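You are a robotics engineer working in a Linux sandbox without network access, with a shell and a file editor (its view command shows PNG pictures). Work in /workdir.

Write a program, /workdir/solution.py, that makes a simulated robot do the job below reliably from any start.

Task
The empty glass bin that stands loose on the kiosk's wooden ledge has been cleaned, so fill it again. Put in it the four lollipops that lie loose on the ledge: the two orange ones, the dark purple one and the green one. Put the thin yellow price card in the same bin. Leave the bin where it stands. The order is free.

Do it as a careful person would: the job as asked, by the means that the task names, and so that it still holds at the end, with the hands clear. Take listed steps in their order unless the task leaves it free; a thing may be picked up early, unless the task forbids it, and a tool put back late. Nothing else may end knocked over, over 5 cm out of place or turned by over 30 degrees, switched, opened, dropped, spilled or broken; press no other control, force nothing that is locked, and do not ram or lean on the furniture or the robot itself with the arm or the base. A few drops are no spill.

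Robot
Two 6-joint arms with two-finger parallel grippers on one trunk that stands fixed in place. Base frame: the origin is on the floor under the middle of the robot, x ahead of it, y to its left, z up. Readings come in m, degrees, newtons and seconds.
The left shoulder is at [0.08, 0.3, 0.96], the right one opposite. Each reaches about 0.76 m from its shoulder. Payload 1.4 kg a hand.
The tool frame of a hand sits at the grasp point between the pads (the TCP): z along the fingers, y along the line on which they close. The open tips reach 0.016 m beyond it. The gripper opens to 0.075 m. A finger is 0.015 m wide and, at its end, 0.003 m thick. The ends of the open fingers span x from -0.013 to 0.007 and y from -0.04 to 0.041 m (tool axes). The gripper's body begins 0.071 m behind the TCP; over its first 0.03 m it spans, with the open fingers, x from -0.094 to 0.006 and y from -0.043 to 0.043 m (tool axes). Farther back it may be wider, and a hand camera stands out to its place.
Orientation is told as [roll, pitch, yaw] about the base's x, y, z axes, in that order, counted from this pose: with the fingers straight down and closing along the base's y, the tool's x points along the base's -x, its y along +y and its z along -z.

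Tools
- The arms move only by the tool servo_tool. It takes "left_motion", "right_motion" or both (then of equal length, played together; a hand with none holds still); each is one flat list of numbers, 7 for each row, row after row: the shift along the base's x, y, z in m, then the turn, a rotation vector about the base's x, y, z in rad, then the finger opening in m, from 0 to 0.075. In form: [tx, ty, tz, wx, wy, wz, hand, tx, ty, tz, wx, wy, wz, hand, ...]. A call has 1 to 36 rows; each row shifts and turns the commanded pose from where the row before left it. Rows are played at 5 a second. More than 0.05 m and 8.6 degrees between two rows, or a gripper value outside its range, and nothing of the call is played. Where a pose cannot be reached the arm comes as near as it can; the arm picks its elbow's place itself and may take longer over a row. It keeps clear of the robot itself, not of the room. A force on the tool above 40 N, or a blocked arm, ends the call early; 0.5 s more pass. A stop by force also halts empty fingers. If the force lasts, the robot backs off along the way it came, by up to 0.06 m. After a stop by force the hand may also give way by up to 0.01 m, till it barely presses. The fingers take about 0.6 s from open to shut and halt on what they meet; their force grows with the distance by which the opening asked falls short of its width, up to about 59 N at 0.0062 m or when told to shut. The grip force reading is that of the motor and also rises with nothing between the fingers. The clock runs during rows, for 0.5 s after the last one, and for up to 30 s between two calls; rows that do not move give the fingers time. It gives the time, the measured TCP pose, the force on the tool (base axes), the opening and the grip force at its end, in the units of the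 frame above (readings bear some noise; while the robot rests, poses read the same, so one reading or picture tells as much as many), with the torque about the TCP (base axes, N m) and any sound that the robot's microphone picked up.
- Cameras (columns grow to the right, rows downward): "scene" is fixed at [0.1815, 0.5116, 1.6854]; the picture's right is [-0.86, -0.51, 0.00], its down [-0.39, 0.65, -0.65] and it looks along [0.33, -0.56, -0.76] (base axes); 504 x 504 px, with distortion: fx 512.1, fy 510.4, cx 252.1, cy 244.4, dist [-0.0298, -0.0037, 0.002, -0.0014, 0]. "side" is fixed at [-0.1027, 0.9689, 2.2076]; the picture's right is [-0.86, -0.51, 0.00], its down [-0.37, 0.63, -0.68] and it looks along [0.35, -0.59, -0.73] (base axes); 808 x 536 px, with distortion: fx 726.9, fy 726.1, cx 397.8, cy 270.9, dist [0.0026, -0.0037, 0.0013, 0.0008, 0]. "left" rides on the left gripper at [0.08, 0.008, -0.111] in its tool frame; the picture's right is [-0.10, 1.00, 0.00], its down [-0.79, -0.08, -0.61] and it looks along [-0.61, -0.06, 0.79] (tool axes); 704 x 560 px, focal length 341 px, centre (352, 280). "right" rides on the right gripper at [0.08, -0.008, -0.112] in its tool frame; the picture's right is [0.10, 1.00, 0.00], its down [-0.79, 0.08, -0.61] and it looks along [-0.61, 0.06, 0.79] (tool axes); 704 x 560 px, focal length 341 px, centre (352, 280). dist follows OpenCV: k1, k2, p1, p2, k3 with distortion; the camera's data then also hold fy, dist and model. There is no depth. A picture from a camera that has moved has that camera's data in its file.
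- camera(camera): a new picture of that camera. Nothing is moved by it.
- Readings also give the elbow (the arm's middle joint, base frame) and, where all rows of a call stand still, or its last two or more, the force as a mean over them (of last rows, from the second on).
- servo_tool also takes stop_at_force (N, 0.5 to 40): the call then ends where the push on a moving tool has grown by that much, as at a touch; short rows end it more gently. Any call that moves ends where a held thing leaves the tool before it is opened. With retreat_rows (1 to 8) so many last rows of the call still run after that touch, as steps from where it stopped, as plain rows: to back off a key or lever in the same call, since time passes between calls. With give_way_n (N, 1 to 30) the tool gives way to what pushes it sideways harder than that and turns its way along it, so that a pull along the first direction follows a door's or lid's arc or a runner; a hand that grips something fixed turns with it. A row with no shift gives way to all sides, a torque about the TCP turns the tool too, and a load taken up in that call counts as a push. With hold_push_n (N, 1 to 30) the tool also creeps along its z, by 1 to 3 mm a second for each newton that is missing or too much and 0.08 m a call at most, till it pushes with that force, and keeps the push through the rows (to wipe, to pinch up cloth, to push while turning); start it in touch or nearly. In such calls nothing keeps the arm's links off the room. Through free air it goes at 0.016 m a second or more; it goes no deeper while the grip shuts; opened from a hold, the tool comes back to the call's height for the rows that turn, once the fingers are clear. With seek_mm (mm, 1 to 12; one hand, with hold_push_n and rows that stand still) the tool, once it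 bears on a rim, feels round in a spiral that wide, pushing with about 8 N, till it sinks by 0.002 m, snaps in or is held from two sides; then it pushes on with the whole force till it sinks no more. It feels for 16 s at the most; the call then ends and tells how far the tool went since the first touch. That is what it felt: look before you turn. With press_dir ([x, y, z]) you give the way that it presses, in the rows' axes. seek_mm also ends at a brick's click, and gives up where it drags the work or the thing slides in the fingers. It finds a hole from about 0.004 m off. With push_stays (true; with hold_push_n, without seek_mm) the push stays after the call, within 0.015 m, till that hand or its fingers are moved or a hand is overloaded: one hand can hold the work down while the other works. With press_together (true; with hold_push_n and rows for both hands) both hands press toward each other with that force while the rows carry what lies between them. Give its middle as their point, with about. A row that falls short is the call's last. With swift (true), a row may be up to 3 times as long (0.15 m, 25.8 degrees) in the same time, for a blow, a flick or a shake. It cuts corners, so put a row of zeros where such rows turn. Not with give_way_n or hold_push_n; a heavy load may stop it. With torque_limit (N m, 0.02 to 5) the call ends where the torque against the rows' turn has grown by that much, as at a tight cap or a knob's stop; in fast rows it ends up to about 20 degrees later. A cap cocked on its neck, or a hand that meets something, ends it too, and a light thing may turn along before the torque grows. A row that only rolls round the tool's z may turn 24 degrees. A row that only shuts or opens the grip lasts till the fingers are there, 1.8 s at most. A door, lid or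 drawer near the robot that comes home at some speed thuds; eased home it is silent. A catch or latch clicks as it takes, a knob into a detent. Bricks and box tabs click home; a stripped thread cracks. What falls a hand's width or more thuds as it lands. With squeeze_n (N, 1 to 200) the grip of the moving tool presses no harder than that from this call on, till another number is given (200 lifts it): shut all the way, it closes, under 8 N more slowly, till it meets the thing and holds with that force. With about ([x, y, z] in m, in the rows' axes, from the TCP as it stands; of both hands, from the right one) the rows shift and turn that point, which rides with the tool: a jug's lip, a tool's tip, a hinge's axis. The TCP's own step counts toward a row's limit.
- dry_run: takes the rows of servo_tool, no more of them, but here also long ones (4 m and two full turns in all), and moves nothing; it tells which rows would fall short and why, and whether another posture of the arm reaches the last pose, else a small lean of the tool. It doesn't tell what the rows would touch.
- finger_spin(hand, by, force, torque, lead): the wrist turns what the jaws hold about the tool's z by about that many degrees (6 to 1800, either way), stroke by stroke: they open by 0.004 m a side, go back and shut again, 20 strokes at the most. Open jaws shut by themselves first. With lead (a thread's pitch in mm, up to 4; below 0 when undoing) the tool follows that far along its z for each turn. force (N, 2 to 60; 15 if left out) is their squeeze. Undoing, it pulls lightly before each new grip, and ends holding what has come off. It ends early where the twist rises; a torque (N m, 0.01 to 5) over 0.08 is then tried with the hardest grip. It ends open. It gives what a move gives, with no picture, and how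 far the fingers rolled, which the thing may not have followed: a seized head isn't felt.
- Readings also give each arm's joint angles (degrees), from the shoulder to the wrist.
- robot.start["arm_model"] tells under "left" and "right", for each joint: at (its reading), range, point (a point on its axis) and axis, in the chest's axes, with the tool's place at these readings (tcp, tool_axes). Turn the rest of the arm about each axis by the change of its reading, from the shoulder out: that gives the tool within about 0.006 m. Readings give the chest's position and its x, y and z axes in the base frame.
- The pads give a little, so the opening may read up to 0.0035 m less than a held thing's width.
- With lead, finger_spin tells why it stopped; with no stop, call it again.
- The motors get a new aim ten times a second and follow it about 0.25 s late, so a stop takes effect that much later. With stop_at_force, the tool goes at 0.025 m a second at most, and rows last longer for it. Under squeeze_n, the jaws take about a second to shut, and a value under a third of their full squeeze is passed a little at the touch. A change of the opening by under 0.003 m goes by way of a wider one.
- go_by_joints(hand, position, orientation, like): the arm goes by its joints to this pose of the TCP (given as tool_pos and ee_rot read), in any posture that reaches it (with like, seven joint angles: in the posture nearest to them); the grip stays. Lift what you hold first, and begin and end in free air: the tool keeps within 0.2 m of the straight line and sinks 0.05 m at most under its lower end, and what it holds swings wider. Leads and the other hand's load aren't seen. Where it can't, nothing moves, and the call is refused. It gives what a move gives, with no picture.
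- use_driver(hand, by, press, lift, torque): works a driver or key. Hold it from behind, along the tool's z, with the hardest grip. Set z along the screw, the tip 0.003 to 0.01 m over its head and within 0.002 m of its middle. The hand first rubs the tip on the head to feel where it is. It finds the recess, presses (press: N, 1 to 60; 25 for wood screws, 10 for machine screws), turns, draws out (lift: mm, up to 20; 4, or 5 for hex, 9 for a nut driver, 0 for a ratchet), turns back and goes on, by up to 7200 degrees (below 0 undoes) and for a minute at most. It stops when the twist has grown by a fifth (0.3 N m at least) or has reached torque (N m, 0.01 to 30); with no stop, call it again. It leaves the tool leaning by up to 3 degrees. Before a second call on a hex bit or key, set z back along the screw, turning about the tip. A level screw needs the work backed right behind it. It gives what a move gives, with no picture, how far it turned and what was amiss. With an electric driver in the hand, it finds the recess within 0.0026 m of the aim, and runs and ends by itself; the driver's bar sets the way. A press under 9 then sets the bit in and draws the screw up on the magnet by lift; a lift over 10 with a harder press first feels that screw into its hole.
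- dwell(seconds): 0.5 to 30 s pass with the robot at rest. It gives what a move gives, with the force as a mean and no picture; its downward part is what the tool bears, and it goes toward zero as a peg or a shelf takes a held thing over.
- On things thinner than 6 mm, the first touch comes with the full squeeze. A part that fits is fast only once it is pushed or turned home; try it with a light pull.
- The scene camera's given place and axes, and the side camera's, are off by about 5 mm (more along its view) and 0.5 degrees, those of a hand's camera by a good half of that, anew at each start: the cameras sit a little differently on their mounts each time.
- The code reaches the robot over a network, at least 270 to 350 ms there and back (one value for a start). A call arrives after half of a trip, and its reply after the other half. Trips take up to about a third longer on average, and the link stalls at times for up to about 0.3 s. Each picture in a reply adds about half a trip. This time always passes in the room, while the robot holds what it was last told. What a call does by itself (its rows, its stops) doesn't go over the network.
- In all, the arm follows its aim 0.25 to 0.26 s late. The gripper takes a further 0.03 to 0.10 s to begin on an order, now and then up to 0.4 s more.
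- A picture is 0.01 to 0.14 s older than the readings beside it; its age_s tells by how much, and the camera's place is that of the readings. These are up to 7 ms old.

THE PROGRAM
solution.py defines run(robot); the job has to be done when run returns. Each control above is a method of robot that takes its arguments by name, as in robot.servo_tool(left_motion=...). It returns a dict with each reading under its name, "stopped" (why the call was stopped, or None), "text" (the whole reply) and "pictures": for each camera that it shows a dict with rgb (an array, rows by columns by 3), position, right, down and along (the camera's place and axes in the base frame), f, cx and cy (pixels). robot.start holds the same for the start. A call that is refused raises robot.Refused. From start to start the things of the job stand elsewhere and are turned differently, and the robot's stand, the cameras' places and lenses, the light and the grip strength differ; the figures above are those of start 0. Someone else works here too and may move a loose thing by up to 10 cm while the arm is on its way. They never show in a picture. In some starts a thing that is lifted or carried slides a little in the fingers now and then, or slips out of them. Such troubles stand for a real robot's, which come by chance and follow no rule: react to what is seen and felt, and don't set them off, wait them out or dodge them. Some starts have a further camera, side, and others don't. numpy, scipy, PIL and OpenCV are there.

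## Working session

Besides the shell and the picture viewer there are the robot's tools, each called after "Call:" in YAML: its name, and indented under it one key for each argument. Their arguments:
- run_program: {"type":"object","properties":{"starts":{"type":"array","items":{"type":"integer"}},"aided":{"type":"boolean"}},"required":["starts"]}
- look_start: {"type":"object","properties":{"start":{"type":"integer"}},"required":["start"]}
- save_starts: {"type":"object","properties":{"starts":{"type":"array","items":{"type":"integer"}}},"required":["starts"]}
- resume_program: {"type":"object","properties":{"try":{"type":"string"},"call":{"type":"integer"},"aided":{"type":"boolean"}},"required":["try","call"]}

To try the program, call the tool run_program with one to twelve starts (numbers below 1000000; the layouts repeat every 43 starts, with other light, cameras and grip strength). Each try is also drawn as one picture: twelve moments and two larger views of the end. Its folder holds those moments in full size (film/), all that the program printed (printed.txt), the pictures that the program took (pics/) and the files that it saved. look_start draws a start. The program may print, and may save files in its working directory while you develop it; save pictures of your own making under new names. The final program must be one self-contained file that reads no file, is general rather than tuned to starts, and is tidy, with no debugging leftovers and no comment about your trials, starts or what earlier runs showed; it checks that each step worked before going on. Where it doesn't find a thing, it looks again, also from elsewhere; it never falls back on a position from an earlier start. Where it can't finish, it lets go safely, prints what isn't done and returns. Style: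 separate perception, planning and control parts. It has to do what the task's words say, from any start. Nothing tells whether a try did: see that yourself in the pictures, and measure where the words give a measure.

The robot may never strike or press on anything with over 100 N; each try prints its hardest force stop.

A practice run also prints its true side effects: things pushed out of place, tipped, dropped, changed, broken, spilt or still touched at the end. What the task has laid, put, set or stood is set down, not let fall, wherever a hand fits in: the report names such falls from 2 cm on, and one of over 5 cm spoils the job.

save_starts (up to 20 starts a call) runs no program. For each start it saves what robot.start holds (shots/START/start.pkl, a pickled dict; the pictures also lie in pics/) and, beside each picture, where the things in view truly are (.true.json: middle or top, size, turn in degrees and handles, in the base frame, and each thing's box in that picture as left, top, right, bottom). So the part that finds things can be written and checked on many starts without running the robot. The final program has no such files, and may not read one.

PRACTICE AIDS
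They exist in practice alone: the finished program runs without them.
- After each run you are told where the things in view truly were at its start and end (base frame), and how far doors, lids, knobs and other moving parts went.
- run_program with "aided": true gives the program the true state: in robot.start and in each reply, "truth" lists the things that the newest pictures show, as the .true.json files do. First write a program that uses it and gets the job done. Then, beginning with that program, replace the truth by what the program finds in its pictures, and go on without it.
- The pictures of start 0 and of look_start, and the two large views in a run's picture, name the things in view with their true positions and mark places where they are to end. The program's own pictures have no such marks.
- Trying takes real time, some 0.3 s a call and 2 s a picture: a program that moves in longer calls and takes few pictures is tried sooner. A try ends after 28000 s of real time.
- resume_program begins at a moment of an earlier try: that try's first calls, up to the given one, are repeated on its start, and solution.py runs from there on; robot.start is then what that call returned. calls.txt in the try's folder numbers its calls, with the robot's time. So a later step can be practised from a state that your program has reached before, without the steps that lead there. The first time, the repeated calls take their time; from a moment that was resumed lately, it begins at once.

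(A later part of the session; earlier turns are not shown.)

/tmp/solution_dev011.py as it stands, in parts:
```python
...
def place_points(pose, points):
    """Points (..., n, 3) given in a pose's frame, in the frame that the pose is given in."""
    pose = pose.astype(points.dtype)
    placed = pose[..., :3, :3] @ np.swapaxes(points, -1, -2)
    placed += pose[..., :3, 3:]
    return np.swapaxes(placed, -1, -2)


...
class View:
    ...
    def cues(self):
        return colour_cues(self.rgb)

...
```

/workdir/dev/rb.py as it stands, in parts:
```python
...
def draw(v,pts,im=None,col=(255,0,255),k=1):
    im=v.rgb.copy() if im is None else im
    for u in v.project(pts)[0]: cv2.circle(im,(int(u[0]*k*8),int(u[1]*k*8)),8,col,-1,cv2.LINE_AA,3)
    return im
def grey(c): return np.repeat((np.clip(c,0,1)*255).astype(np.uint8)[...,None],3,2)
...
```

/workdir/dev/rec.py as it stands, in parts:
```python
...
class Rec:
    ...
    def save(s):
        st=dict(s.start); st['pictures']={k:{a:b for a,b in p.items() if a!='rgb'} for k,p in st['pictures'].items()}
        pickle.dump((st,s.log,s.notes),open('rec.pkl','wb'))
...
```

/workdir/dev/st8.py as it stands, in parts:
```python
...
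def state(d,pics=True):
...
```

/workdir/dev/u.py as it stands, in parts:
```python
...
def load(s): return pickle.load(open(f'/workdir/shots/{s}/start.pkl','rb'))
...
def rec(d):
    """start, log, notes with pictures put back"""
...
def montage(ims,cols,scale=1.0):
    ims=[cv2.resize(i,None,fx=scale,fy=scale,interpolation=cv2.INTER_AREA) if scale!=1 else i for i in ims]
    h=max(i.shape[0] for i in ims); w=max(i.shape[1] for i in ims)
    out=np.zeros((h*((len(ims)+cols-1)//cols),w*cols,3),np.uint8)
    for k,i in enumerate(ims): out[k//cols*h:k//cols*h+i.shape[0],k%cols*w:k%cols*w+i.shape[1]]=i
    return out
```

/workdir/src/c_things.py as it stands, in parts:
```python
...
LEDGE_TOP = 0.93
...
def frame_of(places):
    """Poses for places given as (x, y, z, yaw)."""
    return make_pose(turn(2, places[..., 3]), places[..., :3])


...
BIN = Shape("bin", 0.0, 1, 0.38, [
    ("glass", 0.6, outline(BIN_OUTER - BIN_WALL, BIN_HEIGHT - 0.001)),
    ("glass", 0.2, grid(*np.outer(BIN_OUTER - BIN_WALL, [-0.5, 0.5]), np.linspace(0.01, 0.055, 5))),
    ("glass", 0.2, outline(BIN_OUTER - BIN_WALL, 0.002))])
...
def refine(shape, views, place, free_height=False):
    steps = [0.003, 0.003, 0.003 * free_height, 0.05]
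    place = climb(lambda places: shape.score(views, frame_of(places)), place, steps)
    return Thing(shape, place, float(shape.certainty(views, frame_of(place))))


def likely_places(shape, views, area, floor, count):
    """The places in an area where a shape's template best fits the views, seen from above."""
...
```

```bash
cd /workdir; cat src/a_geometry.py src/b_views.py
```

```text
"""Fill the loose glass bin on the kiosk's ledge with four lollipops and the price card.

Parts: geometry and kinematics, perception, planning, control, and the job itself.
Lengths are in m and poses are 4 x 4 matrices. Angles are in rad, except where a
hand's attitude is given as (azimuth, tilt, roll) in degrees.
"""
import itertools
from dataclasses import dataclass, field
from functools import cached_property

import cv2
import numpy as np
from scipy.ndimage import maximum_filter
from scipy.spatial.transform import Rotation

HANDS = ("left", "right")
SIDE = {"left": 1.0, "right": -1.0}
WIDE_OPEN = 0.075


# ======================================================================================
# Geometry and kinematics
# ======================================================================================

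UP = np.array([0.0, 0.0, 1.0])
FINGERS_DOWN = np.diag([-1.0, 1.0, -1.0])


def turn(axis, angle):
    """Rotation matrices about the axis 0, 1 or 2, for an array of angles."""
    angle = np.asarray(angle, float)
    i, j = (axis + 1) % 3, (axis + 2) % 3
    matrix = np.zeros(angle.shape + (3, 3))
    matrix[..., axis, axis] = 1.0
    matrix[..., i, i] = matrix[..., j, j] = np.cos(angle)
    matrix[..., j, i] = np.sin(angle)
    matrix[..., i, j] = -np.sin(angle)
    return matrix


def make_pose(rotation, position):
    rotation, position = np.asarray(rotation, float), np.asarray(position, float)
    pose = np.zeros(np.broadcast_shapes(rotation.shape[:-2], position.shape[:-1]) + (4, 4))
    pose[..., :3, :3], pose[..., :3, 3], pose[..., 3, 3] = rotation, position, 1.0
    return pose


def attitude(azimuth, tilt, roll=0.0):
    """Fingers leaning `tilt` from straight down toward `azimuth`, rolled about themselves."""
    return (turn(2, np.radians(azimuth)) @ turn(1, -np.radians(tilt))
            @ FINGERS_DOWN @ turn(2, np.radians(roll)))


def place_points(pose, points):
    """Points (..., n, 3) given in a pose's frame, in the frame that the pose is given in."""
    pose = pose.astype(points.dtype)
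    placed = pose[..., :3, :3] @ np.swapaxes(points, -1, -2)
    placed += pose[..., :3, 3:]
    return np.swapaxes(placed, -1, -2)


def in_frame(frame, points):
    """The reverse of `place_points`."""
    return place_points(np.linalg.inv(frame), points)


def shifted(pose, shift):
    return make_pose(pose[..., :3, :3], pose[..., :3, 3] + shift)


def nudged(pose, step):
    """The pose shifted by step[:3] and turned about its own origin by step[3:]."""
    return make_pose(Rotation.from_rotvec(step[3:]).as_matrix() @ pose[:3, :3], pose[:3, 3] + step[:3])


def step_between(start, end):
    """The step with which `nudged` takes one pose to the other."""
    spin = Rotation.from_matrix(end[:3, :3] @ start[:3, :3].T).as_rotvec()
    return np.concatenate([end[:3, 3] - start[:3, 3], spin])


def straight_line(start, end, count):
    """`count` poses evenly on the way, the last of them `end`."""
    step = step_between(start, end)
    return np.array([nudged(start, step * (i + 1) / count) for i in range(count)])


def unit(vectors):
    return vectors / np.maximum(np.linalg.norm(vectors, axis=-1, keepdims=True), 1e-12)


def heading(angle):
    angle = np.asarray(angle, float)
    return np.stack([np.cos(angle), np.sin(angle), np.zeros_like(angle)], -1)


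def grid(*axes):
    """Every combination of the axes' values, one in each row."""
    return np.stack(np.meshgrid(*axes, indexing="ij"), -1).reshape(-1, len(axes))


def slope(function, at, step=1e-5):
    """The Jacobian of a function, by differences."""
    base = function(at)
    return np.stack([(function(at + step * axis) - base) / step for axis in np.eye(len(at))], -1)


def tool_reading(reply, hand):
    spin = Rotation.from_euler("xyz", reply[f"{hand}_ee_rot"], degrees=True).as_matrix()
    return make_pose(spin @ FINGERS_DOWN, reply[f"{hand}_tool_pos"])


def camera_reading(picture):
    axes = np.stack([picture["right"], picture["down"], picture["along"]], 1)
    return make_pose(Rotation.from_matrix(axes).as_matrix(), picture["position"])


class Arm:
    """One arm's kinematics, and how its true poses differ from the ones it reads.

    The joints are base yaw, shoulder, elbow bend, wrist pitch, wrist yaw and roll.
    `errors` holds six joint offsets, a shift and turn of the arm's base, and a shift
    and turn of the camera on the hand. `levelling` squares the true poses with the ledge.
    """

    ERROR_SPREAD = np.concatenate([np.radians([1.0, 1.0, 1.0, 3.5, 3.5, 3.5]), [0.012] * 3,
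                                   np.radians([0.5] * 3), [0.003] * 3, np.radians([0.3] * 3)])
    MOVING = [0, 1, 3, 4, 5, 6]
    LEAST_BEND = np.radians(12.0)

    def __init__(self, start, hand):
        model = start["arm_model"][hand]
        points = np.array(model["point"])[self.MOVING]
        tcp, tool_axes = np.array(model["tcp"]), np.array(model["tool_axes"])
        roll_axis = tool_axes[2]
        wrist = points[5] + roll_axis * (roll_axis @ (points[4] - points[5]))
        self.hand = hand
        self.base = np.array([*points[0, :2], points[1, 2]]) + start["chest position"]
        self.shoulder_out = np.linalg.norm(points[1, :2] - points[0, :2])
        self.links = np.linalg.norm(np.diff([points[1], points[2], points[3], wrist], axis=0), axis=1)
        self.tcp_from_wrist = tool_axes @ (tcp - wrist)
        self.errors, self.levelling = np.zeros(18), np.eye(4)
        self.mount = np.linalg.inv(tool_reading(start, hand)) @ camera_reading(start["pictures"][hand])

        upper, fore = unit(points[2] - points[1]), unit(points[3] - points[2])
        self.elbow_zero = np.radians(model["at"][3]) - np.arccos(upper @ fore)
        given = make_pose(tool_axes.T, tcp + start["chest position"])
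        axes = slope(lambda joints: step_between(given, self.pose(joints))[3:], self.joints(given)).T
        self.senses = np.sign((axes * np.array(model["axis"])[self.MOVING]).sum(1))
        self.zeros = self.joints(given) - self.senses * np.radians(model["at"])[self.MOVING]
        self.limits = np.sort((self.zeros + self.senses * np.radians(model["range"])[self.MOVING].T).T)
        self.limits[0] = np.radians([-90.0, 90.0])
        self.limits[2, 0] = self.LEAST_BEND

    def read(self, reply):
        return self.zeros + self.senses * np.radians(reply[f"{self.hand}_joint angles"])[self.MOVING]

    def skeleton(self, joints):
        """The elbow, the wrist's pitch joint and the wrist's middle, for joints (..., 6)."""
        lean = np.cumsum(joints[..., 1:4], -1) + [0.0, 0.0, self.elbow_zero]
        out = self.shoulder_out + np.cumsum(self.links * np.sin(lean), -1)
        rise = np.cumsum(self.links * np.cos(lean), -1)
        return self.base + out[..., None] * heading(joints[..., :1]) + rise[..., None] * UP

    def pose(self, joints):
        pitch = joints[..., 1:4].sum(-1) + self.elbow_zero
        rotation = (turn(2, joints[..., 0]) @ turn(1, pitch)
                    @ turn(0, joints[..., 4]) @ turn(2, joints[..., 5]))
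        return make_pose(rotation, self.skeleton(joints)[..., 2, :] + rotation @ self.tcp_from_wrist)

    def joints(self, pose):
        """Joint angles for poses (..., 4, 4); a pose too far away gets a straight elbow."""
        wrist = pose[..., :3, 3] - pose[..., :3, :3] @ self.tcp_from_wrist - self.base
        yaw = np.arctan2(wrist[..., 1], wrist[..., 0])
        local = turn(2, -yaw) @ pose[..., :3, :3]
        pitch = np.arctan2(local[..., 0, 2], local[..., 2, 2]) % (2 * np.pi)
        upper, fore, last = self.links
        out = np.hypot(wrist[..., 0], wrist[..., 1]) - self.shoulder_out - last * np.sin(pitch)
        rise = wrist[..., 2] - last * np.cos(pitch)
        bend = np.arccos(np.clip((out ** 2 + rise ** 2 - upper ** 2 - fore ** 2) / (2 * upper * fore), -1, 1))
        shoulder = np.arctan2(out, rise) - np.arctan2(fore * np.sin(bend), upper + fore * np.cos(bend))
        return np.stack([yaw, shoulder, bend, pitch - shoulder - bend - self.elbow_zero,
                         -np.arcsin(np.clip(local[..., 1, 2], -1, 1)),
                         np.arctan2(local[..., 1, 0], local[..., 1, 1])], -1)

    def base_error(self, errors):
        rotation = Rotation.from_rotvec(errors[9:12]).as_matrix()
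        return self.levelling @ make_pose(rotation, self.base + errors[6:9] - rotation @ self.base)

    def true_pose(self, joints, errors=None):
        """Where the tool truly is when the arm reads these joint angles."""
        errors = self.errors if errors is None else errors
        return self.base_error(errors) @ self.pose(joints + errors[:6])

    def true_mount(self, errors=None):
        return nudged(self.mount, (self.errors if errors is None else errors)[12:])

    def joints_for(self, pose):
        """The joint readings at which the tool truly has these poses."""
        return self.joints(np.linalg.inv(self.base_error(self.errors)) @ pose) - self.errors[:6]

    def slack(self, pose):
        """How far the joint nearest to its end stays from it, for true poses; below 0 out of reach."""
        joints = self.joints_for(pose)
        missing = np.linalg.norm((self.true_pose(joints) - pose)[..., :3, 3], axis=-1)
        return np.minimum(joints - self.limits[:, 0], self.limits[:, 1] - joints).min(-1) - 10 * missing


# ======================================================================================
# Perception: pictures and self-calibration
# ======================================================================================

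# Corners of one finger in the tool frame, with y counted outward from its pad.
FINGER = np.array([[0.006, 0.0, 0.016], [-0.005, 0.0, 0.016], [0.006, 0.003, 0.016], [-0.005, 0.003, 0.016],
                   [0.007, 0.0, -0.070], [0.007, 0.029, -0.062], [0.007, 0.029, -0.070],
                   [-0.090, 0.0, -0.062], [-0.090, 0.029, -0.062], [-0.090, 0.029, -0.070]])
FINGERTIP = np.array([0.0046, 0.0022, 0.016])
PALM = grid([-0.094, 0.008], [-0.05, 0.05], [-0.100, -0.061])


def finger_points(points, opening, side):
    """Points of one finger in the tool frame, for the finger on that side of y."""
    return (points + [0.0, opening / 2, 0.0]) * [1.0, side, 1.0]


class View:
    """A picture from a hand's camera, with the best estimate of where it was taken."""

    def __init__(self, picture, arm, opening):
        self.arm, self.opening = arm, opening
        self.rgb = np.ascontiguousarray(picture["rgb"])
        self.focal = float(picture["f"])
        self.centre = np.array([picture["cx"], picture["cy"]]) - 0.5
        self.joints = arm.joints(camera_reading(picture) @ np.linalg.inv(arm.mount))
        self.wobble = np.zeros(6)
        self.locate()

    def predicted(self, errors):
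        return self.arm.true_pose(self.joints, errors) @ self.arm.true_mount(errors)

    def locate(self):
        self.pose = nudged(self.predicted(self.arm.errors), self.wobble)
        self.tool = self.pose @ np.linalg.inv(self.arm.true_mount())
        self.clear = np.ones(self.rgb.shape[:2], np.uint8)
        for part in (finger_points(FINGER, self.opening, 1), finger_points(FINGER, self.opening, -1), PALM):
            corners = self.project(place_points(self.tool, part))[0]
            cv2.fillConvexPoly(self.clear, cv2.convexHull(corners.astype(np.int32)), 0)
        self.clear = cv2.erode(self.clear, np.ones((5, 5), np.uint8))

    @property
    def position(self):
        return self.pose[:3, 3]

    @cached_property
    def cues(self):
        return colour_cues(self.rgb)

    def project(self, points, pose=None):
        """Pixels and depths of points (..., 3)."""
        pose = self.pose if pose is None else pose
        local = (points - pose[:3, 3]) @ pose[:3, :3]
        depth = np.maximum(local[..., 2], 1e-3)
        return self.centre + self.focal * local[..., :2] / depth[..., None], depth

    def rays(self, pixels):
        flat = (pixels - self.centre) / self.focal
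        return unit(np.concatenate([flat, np.ones_like(flat[..., :1])], -1)) @ self.pose[:3, :3].T

    def sees(self, pixels):
        """1 where the pixel is in the picture and not behind the hand's own fingers."""
        return sample(self.clear, pixels, cv2.INTER_NEAREST).astype(np.float32)


def sample(image, pixels, how=cv2.INTER_LINEAR):
    """An image's values at pixels (..., 2); 0 outside it."""
    flat = np.clip(pixels.reshape(-1, 2), -1e4, 1e4).astype(np.float32)
    width = 4096
    padded = np.concatenate([flat, np.zeros((width - len(flat) % width, 2), np.float32)])
    values = cv2.remap(image, padded.reshape(-1, width, 2), None, how)
    return values.reshape((-1,) + image.shape[2:])[:len(flat)].reshape(pixels.shape[:-1] + image.shape[2:])


def landmarks(view):
    """Pixels and descriptors of the distinctive spots in a view."""
    grey = cv2.cvtColor(view.rgb, cv2.COLOR_RGB2GRAY)
    spots, codes = cv2.SIFT_create(1500, contrastThreshold=0.02).detectAndCompute(
        grey, cv2.erode(view.clear, np.ones((13, 13), np.uint8)))
    return np.array([spot.pt for spot in spots]) - 0.25, np.sqrt(codes / (codes.sum(1, keepdims=True) + 1e-9))


def match_landmarks(codes_a, codes_b):
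    """Indices of the spots that are clearly each other's best match."""
    distance = np.sqrt(np.maximum(2 - 2 * codes_a @ codes_b.T, 0))
    rows, best = np.arange(len(codes_a)), distance.argmin(1)
    mutual = distance.argmin(0)[best] == rows
    nearest = distance[rows, best]
    distance[rows, best] = np.inf
    good = mutual & (nearest < 0.75 * distance.min(1))
    return rows[good], best[good]


def find_fingertips(views):
    """The open fingertips (tool frame) with their pixels: they alone stay the same in all views."""
    stack = np.log(np.array([cv2.GaussianBlur(view.rgb, (0, 0), 0.7) for view in views], np.float32) + 12)
    light = stack.mean(-1, keepdims=True)
    change = np.sqrt((stack - light).var(0).sum(-1)) + 0.3 * light[..., 0].std(0)
    found = []
    for side in (1, -1):
        tip = finger_points(FINGERTIP, WIDE_OPEN, side)
        column, row = views[0].project(tip, views[0].arm.mount)[0].astype(int) - [28, 24]
        patch = change[row:row + 58, column:column + 56]
        still = (patch < (np.percentile(patch, 8) + np.median(patch)) / 2).astype(np.uint8)
        labels = cv2.connectedComponents(cv2.morphologyEx(still, cv2.MORPH_OPEN, np.ones((3, 3))))[1]
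        if labels[-1].any():
            rows, columns = np.nonzero(labels == np.bincount(labels[-1][labels[-1] > 0]).argmax())
            found.append((tip, np.array([column + columns[rows < rows.min() + 3].mean(), row + rows.min() - 0.5])))
    return found


class Calibration:
    """Finds both arms' errors from spots that are seen in several views."""

    WOBBLE = np.array([0.0008] * 3 + [np.radians(0.15)] * 3)

    def __init__(self, arms, views):
        self.arms, self.views = list(arms.values()), views
        self.fingertips = [find_fingertips([view for view in views if view.arm is arm]) for arm in self.arms]
        spots = [landmarks(view) for view in views]
        self.pairs = []
        for i, j in itertools.combinations(range(len(views)), 2):
            a, b = match_landmarks(spots[i][1], spots[j][1])
            if len(a) >= 10:
                self.pairs.append((i, j, spots[i][0][a], spots[j][0][b]))

    def solve(self):
        """Fits the errors; gives the share of matched spots that then agree."""
        for tolerance in np.repeat([0.05, 0.025, 0.012, 0.006, 0.003, 0.002], 3):
            misses = self.improve(tolerance)
        return float(np.mean(np.abs(misses) < 0.004))

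    def improve(self, tolerance):
        """One Gauss-Newton step on the arms' errors and each view's own small wobble."""
        count = len(self.views)
        hessian, gradient, misses = self.ray_equations(tolerance)
        to_poses = np.zeros((6 * count, 36 + 6 * count))
        to_poses[:, 36:] = np.eye(6 * count)
        for i, view in enumerate(self.views):
            first, now = 18 * self.arms.index(view.arm), view.predicted(view.arm.errors)
            to_poses[6 * i:6 * i + 6, first:first + 18] = slope(
                lambda errors: step_between(now, view.predicted(errors)), view.arm.errors)
        state = np.concatenate([arm.errors for arm in self.arms] + [view.wobble for view in self.views])
        stiffness = np.concatenate([Arm.ERROR_SPREAD] * 2 + [self.WOBBLE] * count) ** -2.0
        hessian = to_poses.T @ hessian @ to_poses + np.diag(stiffness)
        gradient = to_poses.T @ gradient + stiffness * state
        for k, arm in enumerate(self.arms):
            own = slice(18 * k, 18 * k + 18)
            for tip, pixel in self.fingertips[k]:
                def off(errors):
                    return self.views[0].project(tip, arm.true_mount(errors))[0] - pixel
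                miss, jacobian = off(arm.errors), slope(off, arm.errors)
                weight = 1 / (1 + miss @ miss / (1500 * tolerance) ** 2)
                hessian[own, own] += weight * jacobian.T @ jacobian
                gradient[own] += weight * jacobian.T @ miss
        state = state - np.linalg.solve(hessian, gradient)
        for k, arm in enumerate(self.arms):
            arm.errors = state[18 * k:18 * k + 18]
        for view, wobble in zip(self.views, state[36:].reshape(-1, 6)):
            view.wobble = wobble
            view.locate()
        return misses

    def ray_equations(self, tolerance):
        """Normal equations, in the views' poses, for the rays to one spot to meet."""
        size = 6 * len(self.views)
        hessian, gradient, misses = np.zeros((size, size)), np.zeros(size), []
        for i, j, pixels_a, pixels_b in self.pairs:
            a, b = self.views[i].rays(pixels_a), self.views[j].rays(pixels_b)
            baseline = self.views[j].position - self.views[i].position
            along = unit(baseline)
            normal, turn_a, turn_b = np.cross(a, b), np.cross(b, along), np.cross(along, a)
            scale = np.sqrt((turn_a ** 2 + turn_b ** 2).sum(1) + 1e-4)
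            miss = normal @ along / scale
            by_shift = (normal - np.outer(normal @ along, along)) / np.linalg.norm(baseline)
            jacobian = np.hstack([-by_shift, np.cross(a, turn_a), by_shift, np.cross(b, turn_b)]) / scale[:, None]
            weight = (1 + (miss / tolerance) ** 2) ** -2 / (2 * tolerance) ** 2
            both = np.r_[6 * i:6 * i + 6, 6 * j:6 * j + 6]
            hessian[np.ix_(both, both)] += jacobian.T @ (jacobian * weight[:, None])
            gradient[both] += jacobian.T @ (miss * weight)
            misses.append(miss)
        return hessian, gradient, np.concatenate(misses)
```

```bash
cd /workdir; cat runs/017_start94/dbg.txt | cut -c1-260; ls runs/017_start94
```

```text
[c36 p16] calib 0.62
[c36 p16] find bin 16 [0.627 0.003 0.927 2.824] 0.60; next 0.26
[c36 p16] Ledge(front=np.float64(0.5411250000000002), right_end=np.float64(-0.24800000000000014))
[c36 p16] refine bin 16 [0.626 0.002 0.93  2.811] d [-0.4 -0.8  0.  -0.7] 0.61
[c61 p28] find bin 12 [0.627 0.002 0.93  2.824] 0.52; next 0.26
[c61 p28] contents [] 0 False
[c61 p28] find lollipop 12 [0.595 0.206 0.945 5.99 ] 0.84; [0.579 0.169 0.945 5.766] 0.83; [ 0.669 -0.152  0.945  4.98 ] 0.77; [0.645 0.229 0.945 0.249] 0.70; next 0.00
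[c61 p28] find card 12 [ 0.585 -0.162  0.931  1.508] 0.88; next 0.50
[c61 p28] PLAN left [0.579 0.169 0.945 5.766] -20/45/-4 2.6 o0.038 -30/43/-8 4.2 [0.575 0.17  0.948] [ 0.601 -0.001  0.96 ]
[c61 p28] PLAN right [0.579 0.169 0.945 5.766] 9/75/11 5.0 o0.047 3/57/10 8.9 [0.574 0.168 0.946] [0.61  0.025 0.975]
[c66 p30] find lollipop 2 [0.593 0.204 0.945 6.04 ] 0.92; [0.578 0.17  0.945 5.753] 0.91; [0.644 0.228 0.945 0.287] 0.75; next 0.00
[c66 p30] PLAN left [0.578 0.17  0.945 5.753] -59/38/11 2.5 o0.046 -28/46/-7 3.8 [0.577 0.174 0.951] [0.602 0.001 0.963]
[c69 p30] entered [-0.4  0.1  0.3] [-0.1  0.2 -0.2] F [9.0, -0.5, 1.8] lows [-6, 0]
[c70 p30] grip left 0.0285 25.9
[c75 p32] find bin 2 [0.708 0.204 0.93  1.646] 0.44; next 0.00
[c75 p32] PUT -2/46/-6 14.7 [0.682 0.218 0.981]
[c78 p32] entered [-0.3 -0.6 -0.9] [ 0.2  0.1 -0. ] F [-14.4, 1.7, -4.5] lows [-3, -1]
[c79 p32] release left 0.0362
[c84 p34] find bin 2 next 0.30
[c84 p34] PRINT Setback: the bin isn't where it was.
[c84 p34] PLAN left [0.595 0.206 0.945 5.99 ] 12/70/-9 1.5 o0.052 -19/49/-14 10.0 [0.59  0.205 0.947] [0.686 0.217 0.98 ]
[c84 p34] PLAN right [0.595 0.206 0.945 5.99 ] 24/75/20 7.5 o0.047 49/75/-60 73.4 [0.59  0.204 0.95 ] [0.666 0.138 0.963]
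[c88 p36] find lollipop 2 [0.644 0.227 0.945 0.299] 0.81; [0.595 0.205 0.945 5.996] 0.81; next 0.00
[c88 p36] PLAN left [0.595 0.205 0.945 5.996] 13/72/-8 1.4 o0.052 -22/52/-9 10.5 [0.59  0.204 0.946] [0.695 0.218 0.979]
[c91 p36] entered [-0.4  0.9  0.9] [-0.1 -0.1  0. ] F [2.2, -2.7, 3.0] lows [0, 1]
[c92 p36] grip left 0.0287 27.3
[c97 p38] find bin 2 next 0.30
[c97 p38] PRINT Trying again: the bin isn't where it was.
[c101 p40] find bin 2 next 0.33
[c101 p40] PRINT Trying again: the bin isn't where it was.
[c105 p42] find bin 2 next 0.29
[c105 p42] PRINT Trying again: the bin isn't where it was.
[c109 p42] entered [-0.2  0.4  0.8] [-0.  -0.   0.1] F [1.6, -2.9, 3.2] lows [-4, 4, 1]
[c110 p42] release left 0.0519
[c110 p42] PRINT Setback: the way into the bin is blocked.
[c110 p42] PLAN left [0.645 0.229 0.945 0.249] 30/70/-8 40.4 o0.052 -35/57/-14 14.7 [0.64  0.226 0.946] [0.685 0.217 0.991]
[c110 p42] PLAN right [0.645 0.229 0.945 0.249] 35/75/23 218.6 o0.040 50/75/-60 68.6 [0.64  0.226 0.95 ] [0.666 0.138 0.963]
[c115 p44] find lollipop 2 [0.597 0.204 0.945 6.04 ] 0.95; [0.646 0.229 0.945 0.274] 0.87; next 0.00
[c115 p44] PLAN left [0.646 0.229 0.945 0.274] 28/68/-7 39.3 o0.051 -34/55/-16 14.8 [0.642 0.227 0.946] [0.683 0.206 0.986]
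[c119 p44] entered [-0.7  1.1 -0.5] [0.  0.1 0.3] F [2.1, -0.6, 0.9] lows [5, 3, 0]
[c120 p44] grip left 0.0277 26.4
[c125 p46] find bin 2 next 0.26
[c125 p46] PRINT Trying again: the bin isn't where it was.
[c129 p48] find bin 2 next 0.25
[c129 p48] PRINT Trying again: the bin isn't where it was.
[c133 p50] find bin 2 next 0.27
[c133 p50] PRINT Trying again: the bin isn't where it was.
[c139 p50] entered [-0.1 -0.1  0.8] [-0.1 -0.  -0.1] F [-3.4, 1.1, -0.7] lows [-4, 6, 2, 2, 1]
[c140 p50] release left 0.0506
[c140 p50] PRINT Setback: the way into the bin is blocked.
[c140 p50] PLAN left [ 0.669 -0.152  0.945  4.98 ] -25/75/-40 74.5 o0.038 -22/56/-24 12.7 [ 0.664 -0.151  0.954] [0.696 0.215 0.991]
[c140 p50] PLAN right [ 0.669 -0.152  0.945  4.98 ] -27/61/-17 7.4 o0.044 51/75/-60 76.6 [ 0.664 -0.15   0.951] [0.667 0.136 0.962]
[c146 p52] find lollipop 2 [ 0.669 -0.151  0.945  4.993] 0.83; next 0.32
[c146 p52] PLAN right [ 0.669 -0.151  0.945  4.993] -27/61/-16 6.6 o0.051 48/75/-60 75.0 [ 0.664 -0.149  0.951] [0.667 0.137 0.962]
[c152 p52] entered [ 1.1 -0.4 -1.3] [ 0.2 -0.3 -0.1] F [-4.7, -1.3, -0.6] lows [-1, 5, 3, 2, -1]
[c153 p52] grip right 0.0308 27.0
[c158 p54] find bin 2 [0.63  0.107 0.93  2.618] 0.47; next 0.37
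[c158 p54] PUT 49/64/-4 11.8 [0.611 0.111 0.978]
[c159 p54] PRINT Trying again: the hand fell short of where it was sent.
[c163 p56] find bin 2 [0.632 0.108 0.93  2.605] 0.62; next 0.00
[c163 p56] PUT 48/64/-4 12.0 [0.612 0.112 0.977]
[c170 p56] entered [-1.3  0.5  0.1] [-0.2  0.2  0.1] F [-7.6, -6.1, -2.9] lows [6, -4, 2, -1, -2, 0]
[c171 p56] release right 0.0379
[c176 p58] find bin 2 [0.632 0.109 0.93  2.605] 0.65; next 0.37
[c176 p58] contents ['0.89'] 1 False
[c202 p70] find bin 12 [0.634 0.106 0.93  2.605] 0.51; next 0.00
[c202 p70] contents ['0.68'] 1 False
[c202 p70] find lollipop 12 [0.65  0.226 0.945 0.218] 0.74; [0.603 0.212 0.945 5.953] 0.72; next 0.35
[c202 p70] find card 12 [ 0.585 -0.161  0.931  1.502] 0.91; next 0.54
[c202 p70] PLAN left [0.603 0.212 0.945 5.953] -63/48/13 6.8 o0.051 -44/49/-2 5.4 [0.601 0.216 0.951] [0.62  0.101 0.968]
[c202 p70] PLAN right [0.603 0.212 0.945 5.953] 33/75/20 96.0 o0.049 43/63/7 16.2 [0.598 0.209 0.95 ] [0.598 0.113 0.991]
[c207 p72] find lollipop 2 [0.648 0.226 0.945 0.231] 0.82; [0.623 0.124 0.945 6.115] 0.76; [0.604 0.213 0.945 5.928] 0.66; next 0.00
[c207 p72] PLAN left [0.604 0.213 0.945 5.928] -60/47/11 6.7 o0.052 -40/46/5 6.0 [0.602 0.217 0.951] [0.619 0.101 0.964]
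[c210 p72] entered [ 0.9  0.5 -0.7] [-0.1 -0.  -0. ] F [8.9, 0.9, 2.4] lows [-3, -1]
[c211 p72] grip left 0.0314 26.9
[c216 p74] find bin 2 [0.636 0.104 0.93  2.593] 0.59; [0.739 0.359 0.93  0.711] 0.48; [0.727 0.227 0.93  1.583] 0.47; next 0.00
[c216 p74] PUT -42/44/4 5.4 [0.624 0.099 0.959]
[c221 p74] entered [-0.   0.1  0. ] [ 0.1 -0.2 -0.1] F [-7.2, 1.4, -2.2] lows [-6, 5, 4, 0]
[c222 p74] release left 0.0376
[c227 p76] find bin 2 [0.637 0.111 0.93  2.599] 0.57; next 0.38
[c227 p76] contents ['0.94', '0.92'] 2 False
[c227 p76] PLAN left [0.65  0.226 0.945 0.218] -30/53/-6 7.6 o0.041 -46/43/-7 8.3 [0.646 0.228 0.948] [0.616 0.11  0.966]
[c227 p76] PLAN right [0.65  0.226 0.945 0.218] 30/75/23 221.8 o0.039 22/66/-6 17.3 [0.646 0.223 0.95 ] [0.61  0.106 0.991]
[c231 p78] find lollipop 2 [0.653 0.226 0.945 0.237] 0.84; [ 0.625  0.125  0.945 -0.175] 0.67; next 0.19
[c231 p78] PLAN left [0.653 0.226 0.945 0.237] -25/51/9 7.9 o0.043 -43/44/-1 8.4 [0.649 0.228 0.949] [0.613 0.111 0.971]
[c236 p78] entered [-0.3 -0.5  0.1] [ 0.2  0.1 -0.1] F [6.6, 0.4, 0.8] lows [2, 2, 1, 0]
[c237 p78] grip left 0.0306 26.0
[c242 p80] find bin 2 [0.635 0.106 0.93  2.599] 0.57; [0.733 0.226 0.93  1.565] 0.41; next 0.00
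[c242 p80] PUT -44/40/2 8.5 [0.614 0.107 0.967]
[c249 p80] entered [ 1.9 -2.6  0.7] [-0.4 -0.6 -0.1] F [3.0, -0.5, 1.7] lows [0, 3, 5, 3, 3, 1]
[c250 p80] release left 0.0368
[c255 p82] find bin 2 [0.636 0.109 0.93  2.605] 0.61; next 0.00
[c255 p82] contents ['0.95', '0.93', '0.82'] 3 False
[c280 p94] find bin 12 [0.634 0.108 0.93  2.599] 0.57; next 0.00
[c280 p94] contents ['0.76', '0.66', '0.57'] 3 False
[c280 p94] find lollipop 12 [0.629 0.081 0.945 0.162] 0.50; [0.632 0.138 0.945 6.14 ] 0.48; [ 0.613  0.109  0.945 -0.075] 0.43; next 0.24
[c280 p94] find card 12 [ 0.584 -0.162  0.931  1.508] 0.97; next 0.56
[c280 p94] DRAG left [ 0.584 -0.162  0.931  1.508] -40/48/0 73.7 o0.000 -40/48/0 0.2 [ 0.557 -0.117  0.946] [ 0.548 -0.119  0.946]
[c280 p94] DRAG right [ 0.584 -0.162  0.931  1.508] 11/30/0 0.8 o0.000 11/30/0 0.2 [ 0.59  -0.169  0.948] [ 0.562 -0.169  0.948]
[c284 p96] find card 2 [ 0.584 -0.162  0.931  1.49 ] 0.99; next 0.18
[c284 p96] DRAG right [ 0.584 -0.162  0.931  1.49 ] 11/30/0 0.8 o0.000 11/30/0 0.2 [ 0.59  -0.17   0.948] [ 0.562 -0.17   0.948]
[c290 p96] entered [-0.7 -0.8 -1.6] [ 0.1  0.1 -0.1] F [6.1, 2.0, 0.9] lows [2, 1, 1, -1, -2]
[c291 p97] refine card 1 [ 0.584 -0.163  0.933  1.502] d [-0.8 -1.5  2.3  0.7] 0.99
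[c292 p97] rub [0. 0. 0. 0. 0. 0.] [ 590.7 -170.7  947.6] 11/31/0 [10.5, 3.3, 5.8]
[c293 p97] rub [-12.   0.   0.  -0.   1.   0.] [ 589.8 -169.2  947. ] 11/33/0 [-4.9, -1.3, 0.3]
[c294 p97] rub [-12.  -0.   0.  -1.   3.  -0.] [ 587.7 -169.3  947.2] 11/33/0 [1.0, 0.5, 2.6]
[c295 p97] rub [-12.  -0.   0.  -1.   3.  -0.] [ 581.7 -169.   947.1] 10/32/-1 [4.2, 0.8, 4.0]
[c296 p97] rub [-12.  -1.   0.  -0.   2.   0.] [ 577.3 -169.8  945.8] 10/32/0 [5.6, 2.1, 6.1]
[c297 p97] rub [-12.  -0.   0.  -0.   2.   0.] [ 566.5 -170.3  946.1] 10/30/0 [3.1, -0.1, 4.3]
[c298 p97] rub [-4.  0.  0.  0.  0.  0.] [ 562.3 -170.1  946.3] 11/30/0 [9.4, 1.4, 6.9]
[c300 p97] ease_off [ 37.   2.  -0.   1. -10.  -0.] [ 563.5 -171.6  958.3] 10/31/-1
[c305 p99] find card 2 [ 0.562 -0.163  0.931  1.502] 0.96; next 0.14
[c305 p99] DRAG right [ 0.562 -0.163  0.931  1.502] 15/27/0 0.4 o0.000 15/27/0 0.2 [ 0.573 -0.167  0.948] [ 0.567 -0.166  0.948]
[c310 p99] entered [ 0.2 -0.  -1.6] [ 0.3  0.4 -0.2] F [1.6, 0.0, -0.9] lows [3, 2, -2, -2]
[c311 p100] refine card 1 [ 0.562 -0.165  0.933  1.515] d [-0.  -1.9  1.9  0.7] 0.99
[c312 p100] rub [0. 0. 0. 0. 0. 0.] [ 573.2 -166.9  947.6] 15/27/1 [6.9, 0.9, 3.7]
[c313 p100] rub [-7.  1.  0. -0.  0.  0.] [ 572.4 -165.2  948. ] 15/29/1 [-5.5, -2.0, 0.4]
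[c314 p100] rub [-6. -1.  0. -1.  2.  0.] [ 571.8 -166.7  946.7] 15/29/0 [-12.0, -3.1, -1.1]
[c315 p100] rub [-5.  0.  0. -1.  2.  0.] [ 571.  -163.9  946.2] 15/29/0 [6.0, 0.4, 7.7]
[c316 p100] rub [-4. -2.  0. -1.  2. -0.] [ 571.1 -164.8  945.8] 14/28/0 [1.0, 0.5, 6.5]
[c317 p100] rub [-4. -2.  0. -0.  1. -0.] [ 571.  -164.8  946.2] 14/28/0 [-1.4, -0.5, 5.8]
[c318 p100] rub [-4. -1.  0. -0.  1. -0.] [ 571.2 -165.7  946. ] 14/28/0 [5.2, 0.6, 8.4]
[c319 p100] rub [-5. -1.  0. -0.  1.  0.] [ 567.7 -166.3  946.2] 15/27/0 [-8.5, -3.1, 1.5]
[c322 p100] ease_off [30.  6. -0.  3. -9. -0.] [ 568.7 -166.8  972.9] 14/28/0
[c327 p102] find card 2 [ 0.559 -0.166  0.931  1.496] 0.97; next 0.02
[c327 p102] CARD right [ 0.559 -0.166  0.931  1.496] 42/90/90 5.4 o0.030 14/55/74 4.8 [ 0.52  -0.206  0.933] [0.596 0.092 1.02 ]
[c333 p102] entered [ 0.2 -0.2 -1. ] [-0.2  0.2  0.1] F [-0.6, 0.1, -3.3] lows [4, 2, -1, -3, -1]
[c334 p102] grip right 0.0002 54.8
[c336 p103] refine card 1 [ 0.562 -0.158  0.931  1.633] d [3.  7.9 0.  7.9] 0.02
[c341 p105] find bin 2 [0.632 0.11  0.93  2.605] 0.61; next 0.00
[c341 p105] PUT 13/55/71 4.7 [0.635 0.108 0.985]
[c344 p105] entered [-0.   0.8 -0. ] [0.3 0.1 0.3] F [-11.9, -8.2, -4.6] lows [0, 0]
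[c345 p105] release right 0.0223
[c350 p107] find bin 2 [0.634 0.108 0.93  2.599] 0.54; next 0.36
[c350 p107] contents ['0.50'] 3 True
[c376 p119] find bin 12 [0.634 0.106 0.93  2.612] 0.49; next 0.00
[c376 p119] contents [] 3 True
[c376 p119] find lollipop 12 next 0.24
[c376 p119] find card 12 next 0.54
[c377 p119] PRINT Not seen in the bin: 1 of the lollipops.
cpu 240
calls.txt
dbg.txt
film
film.png
pics
printed.txt
rec.pkl
solution.py
```

```bash
cd /workdir; cat dev/m.py; cat dev/rb.py; cat dev/st8.py; cd dev; python m.py 017_start94 4 0.55 29-36; cat ../runs/017_start94/printed.txt
```

```text
from u import *
d=sys.argv[1]; cols=int(sys.argv[2]); sc=float(sys.argv[3])
files=sorted([f for f in glob.glob(f'/workdir/runs/{d}/pics/*.png') if not os.path.basename(f).startswith('000')],key=lambda f:int(os.path.basename(f).split('_')[0]))
ims=[]
for a in sys.argv[4:]:
    r=a.split('-')
    for k in range(int(r[0]),int(r[-1])+1):
        im=cv2.imread(files[k-1])[...,::-1].copy()
        if im.shape[0]==560: im=im[:400,82:622].copy()
        cv2.putText(im,str(k),(5,25),0,0.9,(255,255,0),2); ims.append(im)
save('m.png',montage(ims,cols,sc))
"""rebuild a run's views and calibration from its pictures"""
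from u import *
import time,re
src(); globals().update({k:v for k,v in vars(sys.modules["__main__"]).items() if not k.startswith("__")})
np.set_printoptions(linewidth=200,suppress=True,precision=3)
def rebuild(d,fresh=False):
    st=load(8); arms={h:Arm(st,h) for h in HANDS}
    files=sorted([f for f in glob.glob(f'/workdir/runs/{d}/pics/*.png') if not os.path.basename(f).startswith('000')],key=lambda f:int(os.path.basename(f).split('_')[0]))
    op=np.full(len(files)+2,0.075)
    for l in open(f'/workdir/runs/{d}/dbg.txt'):
        m=re.match(r'\[c\d+ p(\d+)\] (grip|release|press|ease_off) (\S+) ?(\S*)',l)
        if m: op[int(m[1]):]={'grip':lambda:float(m[4]),'release':lambda:0.075,'press':lambda:0.0,'ease_off':lambda:0.075}[m[2]]()
    V=[]
    for k,f in enumerate(files):
        p=json.load(open(f[:-3]+'json')); p['rgb']=cv2.imread(f)[...,::-1].copy()
        V.append(View(p,arms[f[:-4].split('_')[-1]],op[k]))
    c=f'/tmp/cal_{d}.pkl'
    if fresh or not os.path.exists(c):
        a=Calibration(arms,V[:16]).solve(); b=find(BIN,V[:16],BIN_AREA,free_height=True)[0]; ledge=measure_ledge(arms,V[:16],b)
        b=refine(BIN,V[:16],np.array([*b.place[:2],LEDGE_TOP,b.place[3]]))
        pickle.dump(({h:(a.errors,a.levelling) for h,a in arms.items()},(ledge.front,ledge.right_end),b.place,[v.wobble for v in V[:16]]),open(c,'wb'))
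    cal,ledge,b,wob=pickle.load(open(c,'rb'))
    for h,a in arms.items(): a.errors,a.levelling=cal[h]
    for v,w in zip(V,wob): v.wobble=w
    for v in V: v.locate()
    return arms,Space(Ledge(*ledge),Thing(BIN,b,1)),V
def draw(v,pts,im=None,col=(255,0,255),k=1):
    im=v.rgb.copy() if im is None else im
    for u in v.project(pts)[0]: cv2.circle(im,(int(u[0]*k*8),int(u[1]*k*8)),8,col,-1,cv2.LINE_AA,3)
    return im
def grey(c): return np.repeat((np.clip(c,0,1)*255).astype(np.uint8)[...,None],3,2)
def ortho(v,x0,x1,y0,y1,z=0.931,res=0.0005):
    P=grid(np.arange(x1,x0,-res),np.arange(y1,y0,-res),[z]); n=len(np.arange(x1,x0,-res))
    return sample(v.rgb,v.project(P)[0]).reshape(n,-1,3)
from u import *
import time,re
src()
np.set_printoptions(linewidth=200,suppress=True,precision=3)
exec(open('p1.py').read().split('def att')[1].split("if __name__")[0].join(['def att','']))
def things(T):
    out={'lol':[]}
    for t in T:
        n=t['name']
        if n=='price card': out['card']=t
        elif 'glass bin' in n and 'top' in t and abs(t['top'][1])<0.25 and t['top'][2]<0.95: out['bin']=t
        elif 'lollipop' in n and abs(t['centre'][1])<0.33 and t['centre'][2]<1.0: out['lol'].append(t)
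    return out
def head(t): return np.array([*(np.array(t['centre'])-0.0352*heading(np.radians(t['yaw'])))[:2],t['centre'][2]+0.0055,np.radians(t['yaw'])])
def state(d,pics=True):
    st,log,notes=rec(d) if pics else pickle.load(open(f'/workdir/runs/{d}/rec.pkl','rb'))
    cal=[n for n in notes if n[0]=='cal'][-1]; arms={h:Arm(st,h) for h in HANDS}
    for h,a in arms.items(): a.errors,a.levelling=cal[1][h]
    b=[l for l in open(f'/workdir/runs/{d}/dbg.txt') if 'find bin' in l][-1]
    b=np.array([float(x) for x in re.search(r'find bin \[(.*?)\]',b).group(1).split()]); b[2]=0.93
    V=[]; last=st
    if pics:
      for i,(n,kw,r) in enumerate(log):
        for c,p in r['pictures'].items():
            if c in HANDS:
                v=View(p,arms[c],last[c+'_opening']); v.call=i+1; v.truth=things(r.get('truth',[])); V.append(v)
                if len(V)<=len(cal[3]): v.wobble=cal[3][len(V)-1]; v.locate()
        if n!='camera': last=r
    return st,log,notes,arms,Space(Ledge(*cal[2]),Thing(BIN,b,1)),V
Setback: the bin isn't where it was.
Trying again: the bin isn't where it was.
Trying again: the bin isn't where it was.
Trying again: the bin isn't where it was.
Setback: the way into the bin is blocked.
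Trying again: the bin isn't where it was.
Trying again: the bin isn't where it was.
Trying again: the bin isn't where it was.
Setback: the way into the bin is blocked.
Trying again: the hand fell short of where it was sent.
Not seen in the bin: 1 of the lollipops.
```

View /workdir/v/m.png

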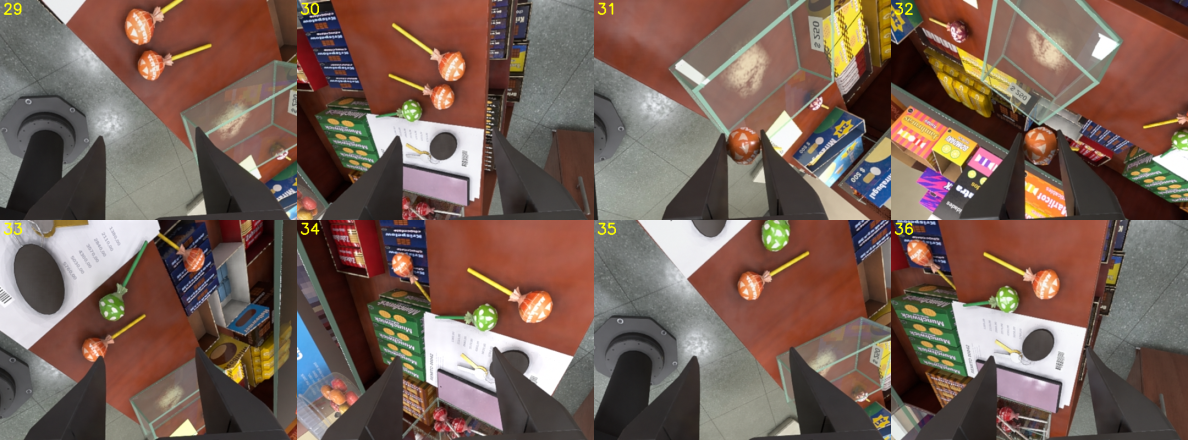

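```bash
cd /workdir/dev; cat u.py; cat > t1.py <<'E'
from u import *
d=sys.argv[1]; key=sys.argv[2]
st,log,notes=pickle.load(open(f'/workdir/runs/{d}/rec.pkl','rb'))
last={}
p=0
for i,(n,kw,r) in enumerate([('start',{},st)]+log):
    p+=len(r['pictures']) if i else 0
    for t in r.get('truth',[]):
        c=t.get('centre',t.get('top'))
        if key in t['name'] and c is not None and abs(c[1])<0.36 and c[2]<1.2:
            v=(*np.round(np.array(c)*1e3).astype(int),round(t.get('yaw',0)))
            k=(t['name'],t.get('id'))
            if k not in last or np.abs(np.array(last[k])-v).max()>1: print('c%d p%d'%(i,p),t['name'],*v); last[k]=v
E
python t1.py 017_start94 "glass bin" | head -40
```

```text
import pickle,json,cv2,numpy as np
def load(s): return pickle.load(open(f'/workdir/shots/{s}/start.pkl','rb'))
def truth(s):
    T={}
    for c in ['scene','side','left','right']:
        try: t=json.load(open(f'/workdir/shots/{s}/pics/000_{c}.true.json'))['things']
        except: continue
        for x in t:
            T[(x['name'],tuple(x.get('centre',x.get('top'))))]=x
    return list(T.values())
def project(p,P):
    P=np.asarray(P,float)
    d=P-np.asarray(p['position'])
    z=d@np.asarray(p['along']); x=d@np.asarray(p['right'])/z; y=d@np.asarray(p['down'])/z
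    if p.get('dist') is not None:
        k1,k2,p1,p2,k3=p['dist']; r2=x*x+y*y
        k=1+k1*r2+k2*r2*r2+k3*r2**3
        x,y=x*k+2*p1*x*y+p2*(r2+2*x*x), y*k+p1*(r2+2*y*y)+2*p2*x*y
    return np.stack([p['cx']+p['f']*x,p['cy']+p.get('fy',p['f'])*y],-1)
def top(p,z=0.93,x0=0.42,x1=0.82,y0=-0.42,y1=0.42,res=0.001):
    X,Y=np.meshgrid(np.arange(x1,x0,-res),np.arange(y1,y0,-res),indexing='ij')
    uv=project(p,np.stack([X,Y,np.full_like(X,z)],-1)).astype(np.float32)
    return cv2.remap(p['rgb'],uv[...,0],uv[...,1],cv2.INTER_CUBIC)
def save(n,im): cv2.imwrite('/workdir/v/'+n,np.ascontiguousarray(im[...,::-1]))
def box_edges(c,sx,sy,z0,z1,yaw):
    a=np.radians(yaw); R=np.array([[np.cos(a),-np.sin(a)],[np.sin(a),np.cos(a)]])
    q=np.array([[1,1],[-1,1],[-1,-1],[1,-1]])*[sx/2,sy/2]@R.T+np.array(c[:2])
    lo=np.c_[q,np.full(4,z0)]; hi=np.c_[q,np.full(4,z1)]
    return [(lo[i],lo[(i+1)%4]) for i in range(4)]+[(hi[i],hi[(i+1)%4]) for i in range(4)]+[(lo[i],hi[i]) for i in range(4)]
def draw_edges(im,p,E,col,k=1,off=(0,0)):
    for a,b in E:
        P=np.linspace(a,b,12)
        if ((P-p['position'])@p['along']).min()<0.01: continue
        uv=(project(p,P)-off+0.5)*k-0.5
        cv2.polylines(im,[(uv*16).astype(np.int32)],False,col,1,cv2.LINE_AA,4)
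def runlog(d): return pickle.load(open(f'/workdir/runs/{d}/log.pkl','rb'))
import glob,os
def src(*names):
    g={}
    for f in sorted(glob.glob('/workdir/src/*.py')):
        if not names or os.path.basename(f)[0] in names: exec(compile(open(f).read(),f,'exec'),sys.modules['__main__'].__dict__)
import sys
def rec(d):
    """start, log, notes with pictures put back"""
    st,log,notes=pickle.load(open(f'/workdir/runs/{d}/rec.pkl','rb'))
    files=sorted(glob.glob(f'/workdir/runs/{d}/pics/*.png'),key=lambda f:int(os.path.basename(f).split('_')[0]))
    pics=[(c,p) for n,kw,r in log for c,p in r['pictures'].items()]
    for (c,p),f in zip(pics,files[len(files)-len(pics):]):
        assert f.endswith(c+'.png'),(f,c)
        p['rgb']=cv2.imread(f)[...,::-1].copy(); p['file']=f
    return st,log,notes
def montage(ims,cols,scale=1.0):
    ims=[cv2.resize(i,None,fx=scale,fy=scale,interpolation=cv2.INTER_AREA) if scale!=1 else i for i in ims]
    h=max(i.shape[0] for i in ims); w=max(i.shape[1] for i in ims)
    out=np.zeros((h*((len(ims)+cols-1)//cols),w*cols,3),np.uint8)
    for k,i in enumerate(ims): out[k//cols*h:k//cols*h+i.shape[0],k%cols*w:k%cols*w+i.shape[1]]=i
    return out
c0 p0 $ 250 glass bin 634 -2 934 72
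c5 p1 glass bin 634 -2 962 72
c155 p52 $ 250 glass bin 639 104 934 59
c155 p52 glass bin 639 104 962 59
```

```bash
cd /workdir/dev; sed -i "s/re.search(r'find bin \\\\\[(.\*?)\\\\\]',b)/re.search(r'find bin \\\\d+ \\\\[(.*?)\\\\]',b)/" st8.py; sed -i "s/if 'find bin' in l\]\[-1\]/if re.search(r'find bin \\\\d+ \\\\[',l)][0]/" st8.py; grep -n "find bin" st8.py
cat > t2.py <<'E'
from st8 import *
from rb import draw,grey
st,log,notes,arms,space,V=state('017_start94')
vs=V[30:32]
print(refine(BIN,vs,space.bin.place))
print(likely_places(BIN,vs,space.ledge.area,LEDGE_TOP,8))
ims=[]
for v in vs:
    for im in (v.rgb.copy(),grey(v.cues['glass'])):
        for pl,col in ((space.bin.place,(255,0,255)),(np.array([0.708,0.204,0.93,1.646]),(0,255,255))):
            for cue,w,pts in BIN.layers: im=draw(v,place_points(frame_of(pl),pts),im,col)
        ims.append(im)
save('m.png',montage(ims,2,0.9))
E
OMP_NUM_THREADS=1 python t2.py
```

```text
19:    b=[l for l in open(f'/workdir/runs/{d}/dbg.txt') if re.search(r'find bin \d+ \[',l)][0]
20:    b=np.array([float(x) for x in re.search(r'find bin \d+ \[(.*?)\]',b).group(1).split()]); b[2]=0.93Traceback (most recent call last):
  File "/workdir/dev/t2.py", line 3, in <module>
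    st,log,notes,arms,space,V=state('017_start94')
                              ~~~~~^^^^^^^^^^^^^^^
  File "/workdir/dev/st8.py", line 17, in state
    cal=[n for n in notes if n[0]=='cal'][-1]; arms={h:Arm(st,h) for h in HANDS}
                                                                          ^^^^^
NameError: name 'HANDS' is not defined
```

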